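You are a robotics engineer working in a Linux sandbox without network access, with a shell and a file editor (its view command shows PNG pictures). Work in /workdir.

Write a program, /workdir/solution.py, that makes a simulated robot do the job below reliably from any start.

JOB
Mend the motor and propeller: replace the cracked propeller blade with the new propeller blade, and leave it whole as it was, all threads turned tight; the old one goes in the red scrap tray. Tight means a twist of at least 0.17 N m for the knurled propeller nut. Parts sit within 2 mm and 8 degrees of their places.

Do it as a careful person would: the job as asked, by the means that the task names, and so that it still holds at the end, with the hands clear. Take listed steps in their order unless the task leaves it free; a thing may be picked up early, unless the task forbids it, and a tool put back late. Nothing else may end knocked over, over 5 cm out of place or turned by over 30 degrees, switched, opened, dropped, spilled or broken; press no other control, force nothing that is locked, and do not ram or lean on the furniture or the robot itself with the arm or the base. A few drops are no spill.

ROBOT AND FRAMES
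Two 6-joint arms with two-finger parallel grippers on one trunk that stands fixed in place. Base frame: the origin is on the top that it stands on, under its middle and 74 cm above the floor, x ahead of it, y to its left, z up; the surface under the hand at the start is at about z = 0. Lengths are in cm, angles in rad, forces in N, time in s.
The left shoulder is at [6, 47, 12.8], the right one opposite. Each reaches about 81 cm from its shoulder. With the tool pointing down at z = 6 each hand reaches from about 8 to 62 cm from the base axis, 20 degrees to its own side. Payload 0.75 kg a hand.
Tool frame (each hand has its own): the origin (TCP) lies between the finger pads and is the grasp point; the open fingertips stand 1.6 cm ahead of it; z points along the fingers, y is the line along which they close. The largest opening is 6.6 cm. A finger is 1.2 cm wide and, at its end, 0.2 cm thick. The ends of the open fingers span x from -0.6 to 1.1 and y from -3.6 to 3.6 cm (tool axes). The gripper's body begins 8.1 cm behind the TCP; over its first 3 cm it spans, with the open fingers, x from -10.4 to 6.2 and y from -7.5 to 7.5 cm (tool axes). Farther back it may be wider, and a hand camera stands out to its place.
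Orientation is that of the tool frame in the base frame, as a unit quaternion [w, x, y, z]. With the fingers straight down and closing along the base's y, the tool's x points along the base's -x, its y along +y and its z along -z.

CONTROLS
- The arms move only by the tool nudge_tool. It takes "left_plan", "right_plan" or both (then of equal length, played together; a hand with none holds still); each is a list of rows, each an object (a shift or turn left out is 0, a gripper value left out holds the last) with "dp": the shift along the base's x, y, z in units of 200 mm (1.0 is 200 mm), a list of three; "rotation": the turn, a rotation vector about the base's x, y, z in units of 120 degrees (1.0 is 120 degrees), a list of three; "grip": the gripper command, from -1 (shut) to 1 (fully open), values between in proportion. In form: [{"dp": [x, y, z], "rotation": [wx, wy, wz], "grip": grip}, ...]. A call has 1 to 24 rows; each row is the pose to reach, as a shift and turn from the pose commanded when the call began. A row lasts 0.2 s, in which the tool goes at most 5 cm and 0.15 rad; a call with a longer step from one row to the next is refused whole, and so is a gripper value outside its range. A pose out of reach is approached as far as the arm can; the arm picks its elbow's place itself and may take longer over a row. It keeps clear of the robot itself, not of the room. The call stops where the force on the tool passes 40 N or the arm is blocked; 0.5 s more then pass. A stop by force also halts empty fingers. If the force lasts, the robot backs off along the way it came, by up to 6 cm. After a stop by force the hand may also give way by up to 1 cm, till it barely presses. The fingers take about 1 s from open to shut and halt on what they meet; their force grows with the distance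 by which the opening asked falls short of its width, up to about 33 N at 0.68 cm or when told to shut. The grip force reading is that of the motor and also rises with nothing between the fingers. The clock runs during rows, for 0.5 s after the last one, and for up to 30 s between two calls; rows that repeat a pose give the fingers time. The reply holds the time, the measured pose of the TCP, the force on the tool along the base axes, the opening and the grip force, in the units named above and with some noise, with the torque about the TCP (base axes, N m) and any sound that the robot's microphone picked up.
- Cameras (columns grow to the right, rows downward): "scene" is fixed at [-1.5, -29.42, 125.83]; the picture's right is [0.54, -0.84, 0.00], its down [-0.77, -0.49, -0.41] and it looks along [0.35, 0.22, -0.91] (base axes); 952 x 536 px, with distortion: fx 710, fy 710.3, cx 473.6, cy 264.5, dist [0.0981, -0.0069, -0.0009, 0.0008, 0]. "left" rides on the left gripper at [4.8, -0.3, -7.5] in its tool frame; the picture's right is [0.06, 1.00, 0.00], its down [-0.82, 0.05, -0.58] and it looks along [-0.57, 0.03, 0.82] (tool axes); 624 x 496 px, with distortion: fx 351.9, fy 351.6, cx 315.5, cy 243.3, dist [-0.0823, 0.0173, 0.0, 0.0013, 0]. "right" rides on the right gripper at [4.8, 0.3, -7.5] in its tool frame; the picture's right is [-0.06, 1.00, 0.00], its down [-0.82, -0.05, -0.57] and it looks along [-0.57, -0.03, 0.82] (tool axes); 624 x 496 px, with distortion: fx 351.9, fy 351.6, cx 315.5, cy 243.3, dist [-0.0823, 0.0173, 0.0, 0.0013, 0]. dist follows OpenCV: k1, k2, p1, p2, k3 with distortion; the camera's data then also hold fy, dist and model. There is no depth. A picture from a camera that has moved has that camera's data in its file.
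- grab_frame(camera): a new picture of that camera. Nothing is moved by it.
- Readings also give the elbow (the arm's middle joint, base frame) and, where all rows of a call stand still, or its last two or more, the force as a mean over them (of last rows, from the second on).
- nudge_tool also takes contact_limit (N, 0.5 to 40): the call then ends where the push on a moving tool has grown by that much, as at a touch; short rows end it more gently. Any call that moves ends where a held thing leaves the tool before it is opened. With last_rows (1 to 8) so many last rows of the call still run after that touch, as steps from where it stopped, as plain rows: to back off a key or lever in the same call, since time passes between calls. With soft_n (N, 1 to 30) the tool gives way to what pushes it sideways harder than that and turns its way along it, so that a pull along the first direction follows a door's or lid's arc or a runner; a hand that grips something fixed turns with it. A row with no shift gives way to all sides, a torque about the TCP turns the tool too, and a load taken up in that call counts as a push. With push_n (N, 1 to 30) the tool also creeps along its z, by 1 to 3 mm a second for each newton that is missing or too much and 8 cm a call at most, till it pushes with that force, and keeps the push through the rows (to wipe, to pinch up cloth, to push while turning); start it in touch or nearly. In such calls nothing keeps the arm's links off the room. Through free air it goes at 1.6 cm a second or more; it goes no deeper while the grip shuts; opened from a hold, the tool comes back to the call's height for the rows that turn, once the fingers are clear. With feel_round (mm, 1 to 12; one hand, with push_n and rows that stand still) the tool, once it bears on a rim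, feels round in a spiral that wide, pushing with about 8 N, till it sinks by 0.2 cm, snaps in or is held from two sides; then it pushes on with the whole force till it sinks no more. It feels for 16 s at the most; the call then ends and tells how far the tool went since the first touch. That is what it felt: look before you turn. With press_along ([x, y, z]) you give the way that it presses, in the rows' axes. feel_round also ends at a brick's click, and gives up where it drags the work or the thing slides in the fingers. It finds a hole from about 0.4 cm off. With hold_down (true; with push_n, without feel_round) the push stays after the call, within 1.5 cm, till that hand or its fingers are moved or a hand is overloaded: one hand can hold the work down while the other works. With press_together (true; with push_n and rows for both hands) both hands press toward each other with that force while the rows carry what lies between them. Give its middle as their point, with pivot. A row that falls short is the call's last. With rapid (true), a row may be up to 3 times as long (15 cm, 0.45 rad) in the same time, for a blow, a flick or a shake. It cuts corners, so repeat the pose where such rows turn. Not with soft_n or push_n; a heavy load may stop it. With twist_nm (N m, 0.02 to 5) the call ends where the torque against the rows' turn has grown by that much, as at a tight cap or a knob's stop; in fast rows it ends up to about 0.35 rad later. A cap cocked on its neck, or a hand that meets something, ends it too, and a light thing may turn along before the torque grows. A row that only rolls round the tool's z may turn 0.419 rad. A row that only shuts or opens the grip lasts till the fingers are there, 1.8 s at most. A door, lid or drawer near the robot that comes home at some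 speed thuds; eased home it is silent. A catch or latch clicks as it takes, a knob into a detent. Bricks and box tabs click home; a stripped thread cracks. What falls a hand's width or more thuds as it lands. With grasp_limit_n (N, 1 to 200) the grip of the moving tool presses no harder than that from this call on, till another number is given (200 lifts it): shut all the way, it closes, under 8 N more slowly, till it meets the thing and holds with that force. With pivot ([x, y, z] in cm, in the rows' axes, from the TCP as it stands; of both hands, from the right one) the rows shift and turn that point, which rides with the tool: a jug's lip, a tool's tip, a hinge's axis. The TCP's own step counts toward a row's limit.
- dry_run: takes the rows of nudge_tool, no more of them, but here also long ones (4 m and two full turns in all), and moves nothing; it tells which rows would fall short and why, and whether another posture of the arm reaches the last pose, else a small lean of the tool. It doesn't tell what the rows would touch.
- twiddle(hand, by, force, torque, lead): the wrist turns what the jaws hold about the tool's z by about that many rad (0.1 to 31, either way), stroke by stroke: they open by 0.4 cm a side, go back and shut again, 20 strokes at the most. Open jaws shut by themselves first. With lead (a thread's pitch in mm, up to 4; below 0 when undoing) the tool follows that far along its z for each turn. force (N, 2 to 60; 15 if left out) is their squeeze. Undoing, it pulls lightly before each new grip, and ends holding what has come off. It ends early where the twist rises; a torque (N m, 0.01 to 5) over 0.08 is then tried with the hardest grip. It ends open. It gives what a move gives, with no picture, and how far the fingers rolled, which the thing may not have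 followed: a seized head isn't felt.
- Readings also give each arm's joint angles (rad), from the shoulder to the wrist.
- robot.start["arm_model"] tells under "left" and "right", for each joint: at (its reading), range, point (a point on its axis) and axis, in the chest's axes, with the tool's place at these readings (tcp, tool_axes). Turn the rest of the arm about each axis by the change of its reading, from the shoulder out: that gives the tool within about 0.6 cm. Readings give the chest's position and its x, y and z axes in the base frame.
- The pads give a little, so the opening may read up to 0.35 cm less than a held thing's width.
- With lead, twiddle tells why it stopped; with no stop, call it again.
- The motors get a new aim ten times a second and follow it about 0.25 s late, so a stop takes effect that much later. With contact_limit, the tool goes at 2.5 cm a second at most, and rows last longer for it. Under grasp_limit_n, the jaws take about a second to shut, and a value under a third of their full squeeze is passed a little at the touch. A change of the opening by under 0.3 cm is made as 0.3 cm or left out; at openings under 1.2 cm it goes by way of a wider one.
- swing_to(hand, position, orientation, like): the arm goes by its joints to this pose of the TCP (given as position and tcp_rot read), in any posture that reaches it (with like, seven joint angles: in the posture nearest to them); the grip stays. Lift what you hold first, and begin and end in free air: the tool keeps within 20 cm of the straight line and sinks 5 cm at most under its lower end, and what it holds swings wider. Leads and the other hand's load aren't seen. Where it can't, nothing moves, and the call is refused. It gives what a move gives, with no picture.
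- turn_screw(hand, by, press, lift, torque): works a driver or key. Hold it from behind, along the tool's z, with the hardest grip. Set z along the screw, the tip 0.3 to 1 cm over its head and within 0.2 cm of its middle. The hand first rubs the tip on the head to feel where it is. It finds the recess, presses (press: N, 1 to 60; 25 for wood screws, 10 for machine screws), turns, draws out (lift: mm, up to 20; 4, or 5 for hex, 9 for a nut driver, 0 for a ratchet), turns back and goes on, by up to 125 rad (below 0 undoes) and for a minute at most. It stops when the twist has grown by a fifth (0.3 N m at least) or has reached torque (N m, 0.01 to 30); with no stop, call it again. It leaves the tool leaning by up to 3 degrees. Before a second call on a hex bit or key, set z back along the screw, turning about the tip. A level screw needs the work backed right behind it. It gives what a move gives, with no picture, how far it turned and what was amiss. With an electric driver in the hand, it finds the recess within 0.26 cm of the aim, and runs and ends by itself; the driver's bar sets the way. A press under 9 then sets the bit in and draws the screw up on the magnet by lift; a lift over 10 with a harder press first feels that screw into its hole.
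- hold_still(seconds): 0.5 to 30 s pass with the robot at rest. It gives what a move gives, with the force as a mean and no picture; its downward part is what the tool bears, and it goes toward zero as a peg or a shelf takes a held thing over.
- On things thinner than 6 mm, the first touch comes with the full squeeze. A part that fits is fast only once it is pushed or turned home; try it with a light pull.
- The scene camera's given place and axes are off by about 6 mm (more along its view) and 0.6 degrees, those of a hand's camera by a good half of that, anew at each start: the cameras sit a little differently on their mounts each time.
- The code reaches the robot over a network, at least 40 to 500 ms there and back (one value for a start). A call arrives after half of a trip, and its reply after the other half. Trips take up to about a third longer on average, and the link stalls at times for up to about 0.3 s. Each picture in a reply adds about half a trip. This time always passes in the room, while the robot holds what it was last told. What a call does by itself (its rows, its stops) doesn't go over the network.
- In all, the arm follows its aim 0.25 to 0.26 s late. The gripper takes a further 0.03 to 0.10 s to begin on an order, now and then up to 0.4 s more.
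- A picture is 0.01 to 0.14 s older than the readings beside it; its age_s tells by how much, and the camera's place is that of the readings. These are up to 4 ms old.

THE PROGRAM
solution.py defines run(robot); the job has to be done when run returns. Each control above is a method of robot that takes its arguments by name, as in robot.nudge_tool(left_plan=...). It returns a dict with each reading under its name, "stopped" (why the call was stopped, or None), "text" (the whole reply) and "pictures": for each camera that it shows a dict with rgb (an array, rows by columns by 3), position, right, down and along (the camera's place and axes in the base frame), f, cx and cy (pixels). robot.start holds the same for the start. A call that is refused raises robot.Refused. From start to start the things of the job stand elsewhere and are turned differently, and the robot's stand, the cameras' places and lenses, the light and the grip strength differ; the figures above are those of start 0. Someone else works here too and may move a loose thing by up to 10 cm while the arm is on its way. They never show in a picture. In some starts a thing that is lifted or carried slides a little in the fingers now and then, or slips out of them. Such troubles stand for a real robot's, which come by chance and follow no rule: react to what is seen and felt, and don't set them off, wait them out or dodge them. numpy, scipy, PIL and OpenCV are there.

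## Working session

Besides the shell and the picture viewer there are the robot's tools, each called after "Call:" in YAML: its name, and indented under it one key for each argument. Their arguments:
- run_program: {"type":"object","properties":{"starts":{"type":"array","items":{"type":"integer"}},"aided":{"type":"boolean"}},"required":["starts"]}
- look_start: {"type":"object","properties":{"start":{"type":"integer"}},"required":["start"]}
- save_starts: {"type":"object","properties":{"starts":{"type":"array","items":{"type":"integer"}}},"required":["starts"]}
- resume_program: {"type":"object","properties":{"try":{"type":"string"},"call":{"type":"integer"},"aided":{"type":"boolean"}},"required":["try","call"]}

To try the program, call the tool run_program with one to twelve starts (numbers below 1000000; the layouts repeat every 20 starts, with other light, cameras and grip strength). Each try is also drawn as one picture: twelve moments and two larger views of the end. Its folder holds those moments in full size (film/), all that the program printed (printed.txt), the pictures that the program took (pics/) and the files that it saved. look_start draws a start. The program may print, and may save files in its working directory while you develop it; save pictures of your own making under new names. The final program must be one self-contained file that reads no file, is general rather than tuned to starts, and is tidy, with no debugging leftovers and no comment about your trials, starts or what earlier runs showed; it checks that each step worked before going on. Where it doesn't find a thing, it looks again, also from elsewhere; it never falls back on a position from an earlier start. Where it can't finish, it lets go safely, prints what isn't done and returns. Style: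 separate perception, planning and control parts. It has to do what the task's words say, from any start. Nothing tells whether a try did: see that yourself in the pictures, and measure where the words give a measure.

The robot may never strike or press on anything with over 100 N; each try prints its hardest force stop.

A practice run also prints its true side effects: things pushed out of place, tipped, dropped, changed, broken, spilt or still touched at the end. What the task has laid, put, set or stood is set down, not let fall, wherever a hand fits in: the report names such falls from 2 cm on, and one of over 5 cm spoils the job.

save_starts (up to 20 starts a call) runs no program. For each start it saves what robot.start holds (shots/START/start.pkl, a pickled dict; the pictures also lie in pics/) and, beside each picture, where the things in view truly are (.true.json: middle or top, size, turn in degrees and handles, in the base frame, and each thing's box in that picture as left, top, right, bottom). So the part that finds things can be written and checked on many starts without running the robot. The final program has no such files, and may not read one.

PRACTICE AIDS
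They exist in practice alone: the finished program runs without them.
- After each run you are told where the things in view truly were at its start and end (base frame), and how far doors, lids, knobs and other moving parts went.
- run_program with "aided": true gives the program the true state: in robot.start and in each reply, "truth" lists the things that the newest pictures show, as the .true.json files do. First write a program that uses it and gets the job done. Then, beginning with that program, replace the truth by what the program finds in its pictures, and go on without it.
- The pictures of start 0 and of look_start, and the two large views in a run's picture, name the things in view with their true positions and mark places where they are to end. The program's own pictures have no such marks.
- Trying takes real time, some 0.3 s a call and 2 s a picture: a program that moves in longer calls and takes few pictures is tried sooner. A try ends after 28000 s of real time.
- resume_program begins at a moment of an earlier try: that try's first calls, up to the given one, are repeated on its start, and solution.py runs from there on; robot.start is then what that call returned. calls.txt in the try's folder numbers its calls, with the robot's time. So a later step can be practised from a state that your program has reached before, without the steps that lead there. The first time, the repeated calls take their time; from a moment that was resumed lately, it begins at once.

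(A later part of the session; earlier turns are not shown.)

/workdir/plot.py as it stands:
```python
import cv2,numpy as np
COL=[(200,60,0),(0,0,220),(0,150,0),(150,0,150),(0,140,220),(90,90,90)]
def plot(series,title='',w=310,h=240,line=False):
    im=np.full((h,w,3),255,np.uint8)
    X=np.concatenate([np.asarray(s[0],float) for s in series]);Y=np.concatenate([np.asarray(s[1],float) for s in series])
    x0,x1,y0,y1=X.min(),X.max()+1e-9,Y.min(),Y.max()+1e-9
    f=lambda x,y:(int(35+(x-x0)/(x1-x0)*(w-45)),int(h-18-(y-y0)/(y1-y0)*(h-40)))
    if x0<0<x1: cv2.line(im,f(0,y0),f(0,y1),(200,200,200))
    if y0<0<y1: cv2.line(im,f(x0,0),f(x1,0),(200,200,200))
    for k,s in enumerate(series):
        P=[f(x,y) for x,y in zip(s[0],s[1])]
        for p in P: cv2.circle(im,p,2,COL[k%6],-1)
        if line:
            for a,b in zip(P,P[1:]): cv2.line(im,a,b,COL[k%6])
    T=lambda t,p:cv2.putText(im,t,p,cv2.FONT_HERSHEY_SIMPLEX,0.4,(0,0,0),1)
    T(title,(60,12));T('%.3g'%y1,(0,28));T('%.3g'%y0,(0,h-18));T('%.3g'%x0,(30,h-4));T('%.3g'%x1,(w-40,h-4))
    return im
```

```bash
cd /workdir; cat vis1.py; cat ex.py; cat mk.sh; cat dev2.py
```

```text
class View:
    """One picture with its lens model and a pose (R, p) that may be refined."""
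    def __init__(s,pic):
        s.rgb=pic['rgb'].astype(np.float32)
        s.f=np.array([pic['f'],pic.get('fy',pic['f'])]); s.c=np.array([pic['cx'],pic['cy']])
        s.dist=np.array(pic.get('dist',np.zeros(5)),float)
        s.R=Rot.from_matrix(np.array([pic['right'],pic['down'],pic['along']]).T).as_matrix(); s.p=np.array(pic['position'],float)
        s.H,s.W=s.rgb.shape[:2]
        im=cv2.GaussianBlur(s.rgb,(0,0),0.8)+2
        lr=np.log(im[...,0]/im[...,1]); lb=np.log(im[...,2]/im[...,1]); mx=im.max(2)
        brown=(lr>0.08)&(lr<0.45)&(lb<-0.1)&(lb>-0.45)&(mx>60)&(mx<165)
        s.ref=np.median(im[brown],0) if brown.sum()>500 else np.array([120,96,72.])
    def tone(s,c):
        L=np.log((c+2)/s.ref); return L[...,0]-L[...,1],L[...,2]-L[...,1],L[...,1]
    def pix(s,X):
        z=np.maximum(X[...,2],1e-3); x=X[...,0]/z; y=X[...,1]/z
        r2=np.minimum(x*x+y*y,2.0); k1,k2,p1,p2,k3=s.dist
        g=1+r2*(k1+r2*(k2+r2*k3))
        return np.stack([x*g+2*p1*x*y+p2*(r2+2*x*x),y*g+p1*(r2+2*y*y)+2*p2*x*y],-1)*s.f+s.c
    def project(s,P,R=None,p=None):
        R=s.R if R is None else R; p=s.p if p is None else p
        return s.pix((np.asarray(P,float)-p)@R)
    def rays(s,uv):
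        K=np.array([[s.f[0],0,s.c[0]],[0,s.f[1],s.c[1]],[0,0,1]])
        xy=cv2.undistortPointsIter(np.asarray(uv,float).reshape(-1,1,2),K,s.dist,None,None,(cv2.TERM_CRITERIA_COUNT,20,0)).reshape(-1,2)
        return np.c_[xy,np.ones(len(xy))]@s.R.T
    def on_plane(s,uv,z):
        d=s.rays(uv); return s.p+d*((z-s.p[2])/d[:,2])[:,None]
    def inside(s,uv,m=4):
        return (uv[...,0]>m)&(uv[...,0]<s.W-1-m)&(uv[...,1]>m)&(uv[...,1]<s.H-1-m)
def sample(img,uv):
    return cv2.remap(img,uv[...,0].astype(np.float32),uv[...,1].astype(np.float32),cv2.INTER_LINEAR,borderMode=cv2.BORDER_REPLICATE)
def soft(x,a,b): return np.clip((x-a)/(b-a),0,1)
def seek(view,uv,n,reach,test,w=3):
    m=int(np.ceil(reach))+w+1
    s=np.arange(-m,m+1.)
    pts=uv[:,None]+n[:,None]*s[None,:,None]
    t=n[:,None,::-1]*[1,-1]
    c=(sample(view.rgb,pts)+sample(view.rgb,pts+t)+sample(view.rgb,pts-t))/3
    cs=np.cumsum(np.pad(c,((0,0),(1,0),(0,0))),1)
    k=np.arange(w+1,len(s)-w-1)
    a=(cs[:,k]-cs[:,k-w])/w; b=(cs[:,k+w+1]-cs[:,k+1])/w
    score=test(view.tone(a),view.tone(b))*view.inside(pts[:,k],w+1)
    step=np.linalg.norm(np.log((a+10)/(b+10)),axis=2)
    best=np.argmax(score*step**0.5*(1-0.3*(s[k]/(reach+1))**2),1)
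    o=s[k][best]; score=score[np.arange(len(uv)),best]
    t=np.arange(-3.5,3.51,0.5)
    for _ in range(2):
        c=sample(view.rgb,uv[:,None]+n[:,None]*(o[:,None]+t)[...,None])
        ci=c[:,:3].mean(1); co=c[:,-3:].mean(1); d=ci-co
        f=np.einsum('nsc,nc->ns',c[:,3:-3]-co[:,None],d)/((d*d).sum(1)[:,None]+1e-3)
        o=o+np.clip((f.mean(1)-0.5)*4.5,-1.5,1.5)
    return o,score
def is_board(t): return soft(np.hypot(t[0],t[1]),0.22,0.14)*soft(t[2],0.6,0.45)*soft(t[2],-0.9,-0.65)
def is_blue(t): return soft(t[1]-t[0],0.5,0.75)
def is_orange(t): return soft(t[0],0.35,0.55)*soft(t[1],0.1,-0.05)
def board_edge(a,b): return is_board(a)*soft(b[2]-a[2],0.15,0.28)*soft(np.hypot(b[0]-a[0],b[1]-a[1]),0.2,0.13)
def stand_edge(a,b): return is_blue(a)*is_board(b)
from scipy.optimize import least_squares
np.set_printoptions(suppress=True,linewidth=220,precision=2)
def mount(h):
    sg=1 if h=='left' else -1
    al=np.array([-0.574,0.035*sg,0.818]); ri=np.array([0.060*sg,0.998,0.0]); al/=np.linalg.norm(al); ri-=al*(ri@al); ri/=np.linalg.norm(ri)
    return np.array([ri,np.cross(al,ri),al]).T,np.array([4.8,-0.3*sg,-7.5])
FM=np.array([[-1.574,0.403,-2.5],[-0.101,-0.017,1.472],[0.875,0.032,1.602],[1.551,1.775,-2.0]])
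def finger_pts(w):
    P=[];T=[]
    for sg in (1,-1):
        m=FM*[1,sg,1]+[0,sg*w/2,0]
        for i,ts in enumerate([np.linspace(0.1,0.92,14),np.linspace(0.2,0.8,7),np.linspace(0.1,0.7,12)]):
            P.append(m[i]+ts[:,None]*(m[i+1]-m[i])); T.append(np.tile((m[i+1]-m[i])*sg,(len(ts),1)))
    return np.vstack(P),np.vstack(T)
def finger_edge(a,b): return soft(a[2],-0.35,-0.6)*soft(b[2]-a[2],0.25,0.5)
def calib(v,h,w=6.6):
    R0,p0=mount(h); e=np.zeros(6); P,T=finger_pts(w)
    pose=lambda e:(Rot.from_rotvec(e[3:]).as_matrix()@R0,p0+e[:3]); sig=np.r_[[0.3]*3,[D(0.25)]*3]
    for reach in (35,20,8,4,3):
        uv=v.project(P,*pose(e)); t=v.project(P+T*1e-3,*pose(e))-uv; t/=np.linalg.norm(t,axis=1,keepdims=True); n=np.c_[t[:,1],-t[:,0]]
        o,sc=seek(v,uv,n,reach,finger_edge); tg=uv+n*o[:,None]; ok=sc>0.5
        e=least_squares(lambda e:np.r_[((v.project(P,*pose(e))-tg)*n).sum(1)[ok],e/sig*0.7],e,loss='cauchy',f_scale=reach/8).x
    return pose(e)
def rect(c,sx,sy,z,yaw,step):
    C=np.array([[-1,-1],[1,-1],[1,1],[-1,1],[-1,-1]])*[sx/2,sy/2]; P=[];T=[]
    for a,b in zip(C[:-1],C[1:]):
        L=np.linalg.norm(b-a); ts=np.arange(0.5,L-0.49,step)/L
        P.append(a+ts[:,None]*(b-a)); T.append(np.tile((b-a)/L,(len(ts),1)))
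    P=np.vstack(P);T=np.vstack(T)
    return np.c_[P,np.full(len(P),z)]@Rz(yaw).T+[c[0],c[1],0],np.c_[T,np.zeros(len(T))]@Rz(yaw).T
def true_pose(v,c,R=None,p=None,reaches=(45,25,12,6,3,3),dbg=None,sig=(1.,0.08)):
    R=v.R if R is None else R; p=v.p if p is None else p
    Pb,Tb=rect((c[0]+4,c[1]),33.92,56,1.2,0,0.7); Ps,Ts=rect(c,9.72,11.72,3.17,0,0.2)
    x=np.zeros(6); piv=p+R[:,2]*9
    def pose(x):
        dR=Rot.from_rotvec(x[3:]).as_matrix(); return dR@R,piv+dR@(p-piv)+x[:3]
    for reach in reaches:
        Rc,pc=pose(x); A=[]
        out=np.cross(Ts,[0,0,1]); far=((pc-Ps)*out).sum(1)<-0.3
        Pl=Ps*[1,1,0]+[0,0,1.2]+out*0.14
        for P,T,test,wt in ((Pb,Tb,board_edge,1),(Ps[far],Ts[far],stand_edge,1),(Pl[~far],Ts[~far],stand_edge,0.5 if reach>5 else 0.01)):
            X=(P-pc)@Rc; m=X[:,2]>3; P=P[m];T=T[m]
            if not len(P): continue
            uv=v.project(P,Rc,pc); t=v.project(P+T*1e-3,Rc,pc)-uv; t/=np.linalg.norm(t,axis=1,keepdims=True); n=np.c_[-t[:,1],t[:,0]]
            m=v.inside(uv,-reach/2+4)
            if not m.any(): continue
            o,sc=seek(v,uv[m],n[m],reach,test); ok=sc>0.25
            A.append((P[m][ok],(uv[m]+n[m]*o[:,None])[ok],n[m][ok],np.full(ok.sum(),wt)))
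        P,tg,n,wt=[np.concatenate(a) for a in zip(*A)]
        f=lambda x:((v.project(P,*pose(x))-tg)*n).sum(1)
        sol=least_squares(lambda x:np.r_[f(x)*wt,x/np.repeat(sig,3)*reach/6],x,loss='cauchy',f_scale=reach/6); x=sol.x
    r=f(x)
    if dbg is not None:
        im=v.rgb[...,::-1].astype(np.uint8).copy()
        for u,e in zip(tg,r): cv2.circle(im,tuple(np.round(u).astype(int)),1,(0,255,0) if abs(e)<0.7 else (0,0,255),-1)
        dbg.append(im)
    return *pose(x),np.median(np.abs(r[wt>0.5])),(wt>0.5).sum()
def tool_true(Rc,pc,mnt):
    Rt=Rc@mnt[0].T; return pc-Rt@mnt[1],Rt
def rv(R): return Rot.from_matrix(R).as_rotvec()
def RV(v): return Rot.from_rotvec(v).as_matrix()
class Hand:
    """exploration hand: relative commands, closed loop on readings, camera correction"""
    def __init__(s,robot,h,mnt=None):
        s.robot=robot; s.h=h; s.r=robot.start; s.dp=np.zeros(3); s.dR=np.eye(3); s.mnt=mnt or mount(h)
        s.cp=s.rp; s.cR=s.rR
    @property
    def rp(s): return np.array(s.r[s.h+'_position'],float)
    @property
    def rR(s): return q2R(s.r[s.h+'_tcp_rot'])
    @property
    def p(s): return s.rp+s.dp
    @property
    def R(s): return s.dR@s.rR
    @property
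    def w(s): return s.r[s.h+'_gripper_width']
    def rel(s,dp=(0,0,0),w=(0,0,0),step=4.0,astep=0.13,width=None,hold=0,**kw):
        dp=np.asarray(dp,float); w=np.asarray(w,float)
        n=max(1,int(np.ceil(max(np.linalg.norm(dp)/step,np.linalg.norm(w)/astep))))
        if n+hold>24:
            s.rel(dp/2,w/2,step,astep,width,0,**kw); return s.rel(dp/2,w/2,step,astep,width,hold,**kw)
        rows=[{'dp':list(dp*k/n/20),'rotation':list(w*k/n/D(120))} for k in list(range(1,n+1))+[n]*hold]
        if width is not None:
            for r in rows: r['grip']=float(np.clip(width/3.3-1,-1,1))
        s.r=s.robot.nudge_tool(**{s.h+'_plan':rows},**kw); s.cp=s.cp+dp; s.cR=RV(w)@s.cR
        return s.r
    def go(s,p,R,**kw):
        return s.rel(np.asarray(p)-s.dp-s.cp,rv(s.dR.T@R@s.cR.T),**kw)
    def fine(s,p,R,n=4,tol=0.08,**kw):
        for _ in range(n):
            e=np.asarray(p)-s.p; w=rv(R@s.R.T)
            if np.abs(e).max()<tol and np.linalg.norm(w)<0.012: break
            s.rel(e*0.9,w*0.7,step=1.0,hold=1,**kw)
    def view(s,name=None):
        s.g=s.robot.grab_frame(camera=s.h); pic=s.g["pictures"][s.h]
        if name:
            cv2.imwrite(name+'.png',pic['rgb'][...,::-1]); pickle.dump((pic,{k:x for k,x in s.r.items() if k!='pictures'},s.mnt,s.dp,s.dR),open(name+'.pkl','wb'))
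        return View(pic)
    def locate(s,c,name=None,**kw):
        v=s.view(name); pr,Rr=tool_true(v.R,v.p,mount(s.h))
        Rt=s.dR@Rr; Rc,pc,e,n=true_pose(v,c,Rt@s.mnt[0],pr+s.dp+Rt@s.mnt[1],**kw)
        pt,Rt=tool_true(Rc,pc,s.mnt); s.dp=pt-pr; s.dR=Rt@Rr.T
        print('loc',s.h,s.dp,np.degrees(rv(s.dR)),'e %.2f'%e,n); v.R=Rc; v.p=pc
        return v
    def show(s,tag=''):
        r=s.r;h=s.h
        print(tag,h[0],'t%.0f'%r['t'],'p',s.p,'lag',s.cp-s.rp,'tilt',np.degrees(s.R[:2,2]),'F',r[h+'_ft_force'],'M',r[h+'_moment'],'w',s.w,r[h+'_grasp_force'],r['stopped'] or '')
def side_R(az,pitch):
    """tool pointing toward azimuth az, pitch below horizontal"""
    return Rz(az)@Ry(-(np.pi/2-pitch))@DOWN
def axis_of(robot):
    for t in robot.start['truth'] if isinstance(robot.start['truth'],list) else sum(robot.start['truth'].values(),[]):
        if 'stand' in t['name']: return np.array((t.get('middle') or t.get('top'))[:2])
def restore(robot):
    import base64
    st=pickle.loads(base64.b64decode(STATE)); H={}
    for h in ('left','right'):
        H[h]=Hand(robot,h,st[h][0]); H[h].dp,H[h].dR,H[h].cp,H[h].cR=st[h][1:]
    return H['left'],H['right']
def keep(L,R):
    pickle.dump({X.h:(X.mnt,X.dp,X.dR,X.cp,X.cR) for X in (L,R)},open('state.pkl','wb'))
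    R.rel(); 
def things(r,*keys):
    T=r.get('truth') or []
    for t in T:
        if any(k in t['name'] for k in keys): print('   T',t['name'],t.get('centre'),t.get('size'),t.get('yaw'),t.get('tilt'),t.get('foot_top_z'))
def extra(r):
    print('   ','|'.join(l for l in r['text'].split('\n') if not l.startswith(('left_','right_','chest','t:','truth'))))
#!/bin/bash
( cat lib0.py kin0.py vis1.py ex.py; if [ -n "$1" ]; then echo "STATE='$(base64 -w0 runs/$1/state.pkl)'"; fi; cat body.py ) > solution.py && python3 -c "import ast;ast.parse(open('solution.py').read())"
import sys
for f in ('lib0','kin0','vis1','ex'): exec(open(f+'.py').read())
from mont import mont
from plot import plot
```

```bash
cd /workdir; cat body.py; cat lib0.py; cat mont.py; cat plot.py; ls runs/007_start0 runs/008_start0 runs/009_start0 runs/010_start0 runs/011_start0; python3 -c "
import json
for t in json.load(open('shots/0/pics/000_scene.true.json')): print(t)" 2>&1 | head -40; ls shots/0 shots/0/pics
```

```text
import pickle
np.set_printoptions(suppress=True,linewidth=220,precision=2)
def run(robot):
    L=Arm(robot,'left'); R=Arm(robot,'right'); L.anchor(); R.anchor()
    L.move(np.array([30,34,24.]),tool_facing(0))
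    W=tool_facing(72*DEG); c=np.array([22,3,17.])
    R.move(at_height(c,19),W); R.move(c,W); R.move(c,W)
    q=R.chain.solve(*R.aim,R.q); out=[]
    for mode,s in (('wiggle',1),('swing',-1),('hold',1),('back',-1)):
        for k in range(24):
            q[2]+=s*0.002; p,A=R.chain.forward(q)[:2]
            if mode=='wiggle': R.play([(p,A@yawed(a)) for a in (0.04,-0.04,0.04,0)])
            elif mode=='hold': R.play([(p,A)]*5)
            elif mode=='back': R.play([R.chain.forward(q+[0,0,-0.03,0,0,0])[:2],(p,A),(p,A)])
            else:
                x,y,z,w=Rotation.from_matrix(A).as_quat(); R.take(robot.swing_to(hand='right',position=p.tolist(),orientation=[w,x,y,z])); R.aim=(p,A)
            out.append((q.copy(),np.array(R.reply['right_joint angles'])[Chain.JOINTS],R.aim))
    pickle.dump(out,open('log.pkl','wb'))
import numpy as np, pickle, cv2, time
from scipy.spatial.transform import Rotation as Rot

def q2R(q): return Rot.from_quat([q[1],q[2],q[3],q[0]]).as_matrix()
def R2q(R):
    q=Rot.from_matrix(R).as_quat(); return [float(q[3]),float(q[0]),float(q[1]),float(q[2])]
DOWN=np.diag([-1.,1.,-1.])
def Rz(a): return Rot.from_rotvec([0,0,a]).as_matrix()
def Ry(a): return Rot.from_rotvec([0,a,0]).as_matrix()
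def Rx(a): return Rot.from_rotvec([a,0,0]).as_matrix()
D=np.radians
LOG=[]
class Arm:
    def __init__(s,robot,hand):
        s.robot=robot; s.h=hand; s.r=robot.start
        s.cp=np.array(s.r[hand+'_position'],float); s.cR=q2R(s.r[hand+'_tcp_rot'])
    @property
    def p(s): return np.array(s.r[s.h+'_position'],float)
    @property
    def R(s): return q2R(s.r[s.h+'_tcp_rot'])
    def rows(s,p,R,step=4.0,astep=0.13,grip=None,hold=0):
        dp=np.asarray(p,float)-s.cp; rv=Rot.from_matrix(R@s.cR.T).as_rotvec()
        n=max(1,int(np.ceil(max(np.linalg.norm(dp)/step,np.linalg.norm(rv)/astep))))
        out=[]
        for k in list(range(1,n+1))+[n]*hold:
            row={'dp':list(dp*k/n/20),'rotation':list(rv*k/n/D(120))}
            if grip is not None: row['grip']=grip
            out.append(row)
        return out
    def go(s,p,R=None,step=4.0,astep=0.13,grip=None,hold=0,**kw):
        R=s.cR if R is None else R
        rows=s.rows(p,R,step,astep,grip,hold)
        if len(rows)>24:
            rv=Rot.from_matrix(R@s.cR.T).as_rotvec()
            s.go((s.cp+p)/2,Rot.from_rotvec(rv/2).as_matrix()@s.cR,step,astep,grip,0,**kw)
            return s.go(p,R,step,astep,grip,hold,**kw)
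        s.r=s.robot.nudge_tool(**{s.h+'_plan':rows},**kw)
        s.cp=np.array(p,float); s.cR=R
        s.show()
        return s.r
    def show(s,tag=''):
        r=s.r;h=s.h
        print(tag,h,'t',r['t'],'cmd',s.cp.round(2),'p',s.p,'rerr',np.degrees(Rot.from_matrix(s.R@s.cR.T).as_rotvec()).round(2),'F',r[h+'_ft_force'],'M',r[h+'_moment'],'w',r[h+'_gripper_width'],r[h+'_grasp_force'],'stop',r['stopped'],list(r.get('pictures',{}) or []))
def snap(robot,cam,name):
    r=robot.grab_frame(camera=cam)
    LOG.append((name,cam,r))
    pickle.dump(r,open(f'{name}.pkl','wb'))
    cv2.imwrite(f'{name}.png',r['pictures'][cam]['rgb'][...,::-1])
    return r
import sys,cv2,numpy as np
def mont(files,out,cols=3,scale=1.0,crop=None,rot=False):
    ims=[]
    for f in files:
        im=cv2.imread(f) if isinstance(f,str) else f
        if crop: im=im[crop[1]:crop[3],crop[0]:crop[2]]
        if rot: im=im[::-1,::-1]
        im=cv2.resize(np.ascontiguousarray(im),None,fx=scale,fy=scale,interpolation=cv2.INTER_CUBIC if scale>1 else cv2.INTER_AREA)
        if isinstance(f,str): cv2.putText(im,f.split('/')[-1][:-4],(4,14),cv2.FONT_HERSHEY_SIMPLEX,0.5,(0,255,0),1)
        ims.append(im)
    h=max(i.shape[0] for i in ims);w=max(i.shape[1] for i in ims)
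    rows=(len(ims)+cols-1)//cols
    W=np.zeros((rows*h,cols*w,3),np.uint8)
    for k,i in enumerate(ims): W[(k//cols)*h:(k//cols)*h+i.shape[0],(k%cols)*w:(k%cols)*w+i.shape[1]]=i
    cv2.imwrite(out,W)
if __name__=='__main__':
    import argparse
    a=argparse.ArgumentParser();a.add_argument('f',nargs='+');a.add_argument('-o',default='tmp/m.png');a.add_argument('-c',type=int,default=3);a.add_argument('-s',type=float,default=1.);a.add_argument('--crop');a.add_argument('-r',action='store_true')
    a=a.parse_args()
    mont(a.f,a.o,a.c,a.s,[int(x) for x in a.crop.split(',')] if a.crop else None,a.r)
import cv2,numpy as np
COL=[(200,60,0),(0,0,220),(0,150,0),(150,0,150),(0,140,220),(90,90,90)]
def plot(series,title='',w=310,h=240,line=False):
    im=np.full((h,w,3),255,np.uint8)
    X=np.concatenate([np.asarray(s[0],float) for s in series]);Y=np.concatenate([np.asarray(s[1],float) for s in series])
    x0,x1,y0,y1=X.min(),X.max()+1e-9,Y.min(),Y.max()+1e-9
    f=lambda x,y:(int(35+(x-x0)/(x1-x0)*(w-45)),int(h-18-(y-y0)/(y1-y0)*(h-40)))
    if x0<0<x1: cv2.line(im,f(0,y0),f(0,y1),(200,200,200))
    if y0<0<y1: cv2.line(im,f(x0,0),f(x1,0),(200,200,200))
    for k,s in enumerate(series):
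        P=[f(x,y) for x,y in zip(s[0],s[1])]
        for p in P: cv2.circle(im,p,2,COL[k%6],-1)
        if line:
            for a,b in zip(P,P[1:]): cv2.line(im,a,b,COL[k%6])
    T=lambda t,p:cv2.putText(im,t,p,cv2.FONT_HERSHEY_SIMPLEX,0.4,(0,0,0),1)
    T(title,(60,12));T('%.3g'%y1,(0,28));T('%.3g'%y0,(0,h-18));T('%.3g'%x0,(30,h-4));T('%.3g'%x1,(w-40,h-4))
    return im
runs/007_start0:
calls.txt
film
film.png
l0.pkl
l0.png
l1.pkl
l1.png
lu3.pkl
lu3.png
lu6.pkl
lu6.png
mnt.pkl
pics
printed.txt
r0.pkl
r0.png
r1.pkl
r1.png
r2.pkl
r2.png
r3.pkl
r3.png
r4.pkl
r4.png
solution.py

runs/008_start0:
calls.txt
film
film.png
l0.pkl
l0.png
l1.pkl
l1.png
l2.pkl
l2.png
l3.pkl
l3.png
l4.pkl
l4.png
l5.pkl
l5.png
l6.pkl
l6.png
l7.pkl
l7.png
l8.pkl
l8.png
l9.pkl
l9.png
pics
printed.txt
r0.pkl
r0.png
r1.pkl
r1.png
r2.pkl
r2.png
r3.pkl
r3.png
r4.pkl
r4.png
solution.py
state.pkl

runs/009_start0:
calls.txt
film
film.png
pics
printed.txt
r0.pkl
r0.png
r1.pkl
r1.png
r2.pkl
r2.png
r3.pkl
r3.png
r4.pkl
r4.png
solution.py
state.pkl

runs/010_start0:
calls.txt
film
film.png
pics
printed.txt
r0.pkl
r0.png
r1.pkl
r1.png
solution.py
state.pkl
t0.pkl
t0.png
t1.pkl
t1.png
t2.pkl
t2.png
t3.pkl
t3.png

runs/011_start0:
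calls.txt
film
film.png
pics
printed.txt
r0.pkl
r0.png
solution.py
state.pkl
t0.pkl
t0.png
t1.pkl
t1.png
t2.pkl
t2.png
t3.pkl
t3.png
t4.pkl
t4.png
t5.pkl
t5.png
time_s
things
shots/0:
pics
start.pkl

shots/0/pics:
000_left.json
000_left.png
000_left.true.json
000_right.json
000_right.png
000_right.true.json
000_scene.json
000_scene.png
000_scene.true.json
```

View /workdir/start0/pics/000_scene.png

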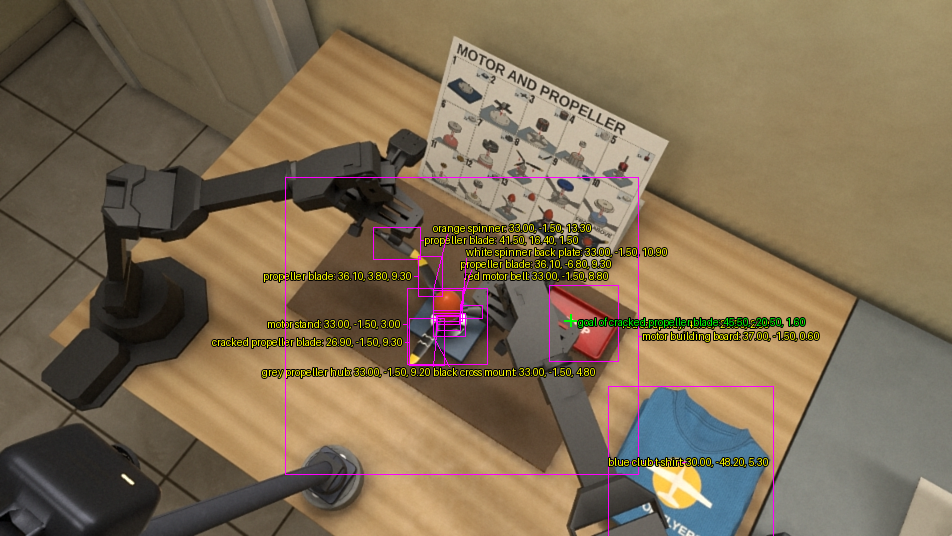

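```bash
cd /workdir; python3 mont.py runs/008_start0/r0.png runs/008_start0/r1.png runs/009_start0/r3.png runs/009_start0/r4.png runs/011_start0/t5.png runs/008_start0/l1.png -c 3 -s 0.8 -o tmp/m.png; python3 -c "
import json
for t in json.load(open('shots/0/pics/000_scene.true.json'))['things']: print(t)" 2>&1 | cut -c1-330 | head -40
```

```text
{'name': 'black cross mount', 'centre': [33.0, -1.5, 4.8], 'size': [6.2, 6.2, 1.5], 'yaw': -90.0, 'tilt': 0, 'foot_top_z': [4.0, 5.5], 'box': [433, 313, 465, 336]}
{'name': 'red motor bell', 'centre': [33.0, -1.5, 8.8], 'size': [4.2, 4.2, 8.3], 'yaw': -90.0, 'tilt': 0, 'foot_top_z': [4.6, 13.0], 'box': [436, 315, 460, 330]}
{'name': 'silver drive collar', 'centre': [33.0, -1.5, 8.2], 'size': [3.8, 3.8, 0.9], 'yaw': -90.0, 'tilt': 0, 'foot_top_z': [7.7, 8.6]}
{'name': 'grey propeller hub', 'centre': [33.0, -1.5, 9.2], 'size': [4.4, 4.4, 1.2], 'yaw': 180.0, 'tilt': 0, 'foot_top_z': [8.6, 9.8], 'box': [437, 316, 459, 324]}
{'name': 'propeller blade', 'centre': [41.5, 16.4, 1.5], 'size': [10.8, 2.2, 0.8], 'yaw': -90.0, 'tilt': 5, 'foot_top_z': [0.8, 2.2], 'box': [373, 227, 420, 259]}
{'name': 'propeller blade', 'centre': [36.1, -6.8, 9.3], 'size': [10.8, 2.2, 0.8], 'yaw': -60.0, 'tilt': 1, 'foot_top_z': [8.9, 9.8], 'box': [460, 305, 482, 318]}
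{'name': 'propeller blade', 'centre': [36.1, 3.8, 9.3], 'size': [10.8, 2.2, 0.8], 'yaw': 60.0, 'tilt': 1, 'foot_top_z': [8.9, 9.8], 'box': [418, 256, 442, 296]}
{'name': 'blue hub plate', 'centre': [33.0, -1.5, 10.1], 'size': [4.4, 4.4, 0.7], 'yaw': -90.0, 'tilt': 0, 'foot_top_z': [9.8, 10.5]}
{'name': 'white spinner back plate', 'centre': [33.0, -1.5, 10.9], 'size': [5.0, 5.0, 0.9], 'yaw': -90.0, 'tilt': 0, 'foot_top_z': [10.5, 11.4], 'box': [433, 310, 462, 321]}
{'name': 'orange spinner', 'centre': [33.0, -1.5, 13.3], 'size': [5.0, 5.0, 5.0], 'yaw': -90.0, 'tilt': 0, 'foot_top_z': [10.9, 15.8], 'box': [433, 290, 462, 321]}
{'name': 'cracked propeller blade', 'centre': [26.9, -1.5, 9.3], 'size': [10.8, 2.2, 0.8], 'yaw': -180.0, 'tilt': 1, 'foot_top_z': [8.9, 9.8], 'box': [409, 318, 444, 365]}
{'name': 'red scrap tray', 'top': [45.5, -20.5, 1.6], 'size': [13.6, 7.6], 'yaw': 90.0}
{'name': 'motor stand', 'centre': [33.0, -1.5, 3.0], 'size': [12.0, 10.0, 3.6], 'yaw': -90.0, 'tilt': 0, 'foot_top_z': [1.2, 4.8], 'box': [407, 288, 487, 364]}
{'name': 'red scrap tray', 'centre': [45.5, -20.5, 2.3], 'size': [14.5, 8.5, 2.2], 'yaw': -90.0, 'tilt': 0, 'foot_top_z': [1.2, 3.4], 'box': [549, 285, 618, 361]}
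{'name': 'motor building board', 'centre': [37.0, -1.5, 0.6], 'size': [56.0, 34.0, 1.2], 'yaw': -90.0, 'tilt': 0, 'foot_top_z': [0.0, 1.2], 'box': [285, 177, 638, 474]}
{'name': 'blue club t-shirt', 'centre': [30.0, -48.2, 5.3], 'corners': [[18.7, -57.8, 5.1], [41.0, -59.0, 5.0], [41.5, -38.4, 4.8], [19.3, -38.5, 5.4]], 'top_z': 7.3, 'own_corners': [[42.1, -46.1, 5.5], [41.7, -52.6, 5.0], [33.0, -55.3, 5.1], [33.5, -41.0, 5.3]], 'lies_open': 0.27, 'neck': [42.6, -48.2, 4.9], 'box': [608, 386, 7
```

View /workdir/tmp/m.png

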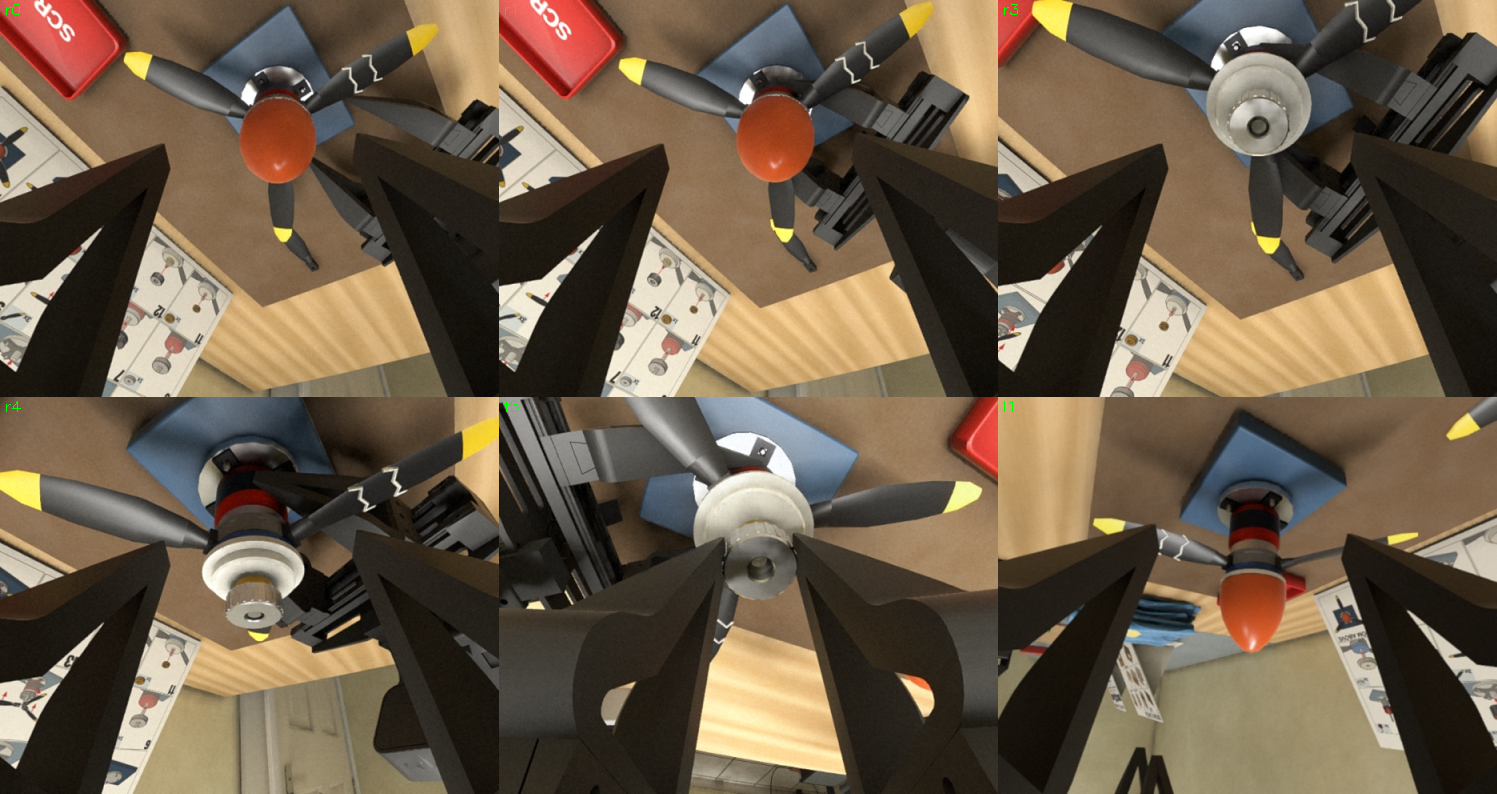

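```bash
cd /workdir; ls runs/002_start0 | tr '\n' ' '; python3 - <<'E'
import json,numpy as np
for s in range(20):
    T=json.load(open(f'shots/{s}/pics/000_scene.true.json'))['things']
    ax=[t for t in T if t['name']=='motor stand'][0]['centre']
    tr=[t for t in T if t['name']=='red scrap tray' and 'centre' in t]
    nb=[t for t in T if t['name']=='propeller blade' and t['centre'][2]<3]
    print(s,ax[:2],[(np.round(np.array(t['centre'])-ax,1)[:2].tolist(),t['yaw']) for t in tr+nb],[(t['name'][:12],t.get('centre')) for t in T if not any(k in t['name'] for k in ('prop','motor','silver','hub','spinner','tray','cross','brass'))])
E
python3 mont.py runs/002_start0/blade0.png runs/002_start0/blade1.png -c 2 -s 1.2 -o tmp/m.png
```

```text
blade0.pkl blade0.png blade1.pkl blade1.png calls.txt film film.png leaf0.pkl leaf0.png leaf1.pkl leaf1.png leaf2.pkl leaf2.png leaf3.pkl leaf3.png pics printed.txt side0.pkl side0.png side1.pkl side1.png solution.py top0.pkl top0.png top1.pkl top1.png 0 [33.0, -1.5] [([12.5, -19.0], -90.0), ([8.5, 17.9], -90.0)] [('blue club t-', [30.0, -48.2, 5.3])]
1 [33.0, -6.5] [([2.6, -12.4], 7.0), ([8.5, 17.9], -90.0)] [('blue club t-', [30.1, -53.2, 5.3])]
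2 [33.0, -1.5] [([12.5, -19.0], -90.0), ([8.5, 17.9], -90.0)] [('blue club t-', [30.0, -48.2, 5.3])]
3 [33.0, -6.5] [([12.5, -19.0], -90.0), ([8.5, 17.9], -90.0)] []
4 [33.0, -1.5] [([2.5, -14.2], -162.0), ([8.5, 17.9], -90.0)] []
5 [33.0, -1.5] [([12.8, -4.8], 89.0), ([8.5, 17.9], -90.0)] []
6 [33.0, -1.5] [([12.5, -19.0], -90.0), ([8.5, 17.9], -90.0)] [('blue club t-', [30.0, -48.2, 5.3])]
7 [33.0, -1.5] [([3.8, -13.3], 4.0), ([8.5, 17.9], -90.0)] []
8 [33.0, -1.5] [([12.5, -19.0], -90.0), ([8.5, 17.9], -90.0)] []
9 [33.0, -1.5] [([12.5, -19.0], -90.0), ([8.5, 17.9], -90.0)] [('blue club t-', [30.0, -48.2, 5.3])]
10 [33.0, -1.5] [([12.5, -19.0], -90.0), ([8.5, 17.9], -90.0)] [('blue club t-', [30.1, -48.2, 5.3])]
11 [33.0, -6.5] [([12.5, -19.0], -90.0), ([8.5, 17.9], -90.0)] [('blue club t-', [30.0, -53.2, 5.3])]
12 [33.0, -1.5] [([14.0, -0.7], 105.0), ([8.5, 17.9], -90.0)] []
13 [33.0, -1.5] [([13.4, -0.1], 61.0), ([8.5, 17.9], -90.0)] []
14 [33.0, -1.5] [([12.5, -19.0], -90.0), ([8.5, 17.9], -90.0)] [('blue club t-', [30.0, -48.2, 5.3])]
15 [33.0, -1.5] [([5.0, -13.4], 177.0), ([8.5, 17.9], -90.0)] []
16 [33.0, -1.5] [([12.5, -19.0], -90.0), ([8.5, 17.9], -90.0)] [('blue club t-', [30.1, -48.2, 5.3])]
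17 [33.0, -1.5] [([12.5, -19.0], -90.0), ([8.5, 17.9], -90.0)] []
18 [33.0, -6.5] [([12.5, -19.0], -90.0), ([8.5, 17.9], -90.0)] [('blue club t-', [30.0, -53.2, 5.3])]
19 [33.0, -1.5] [([12.5, -19.0], -90.0), ([8.5, 17.9], -90.0)] []
```

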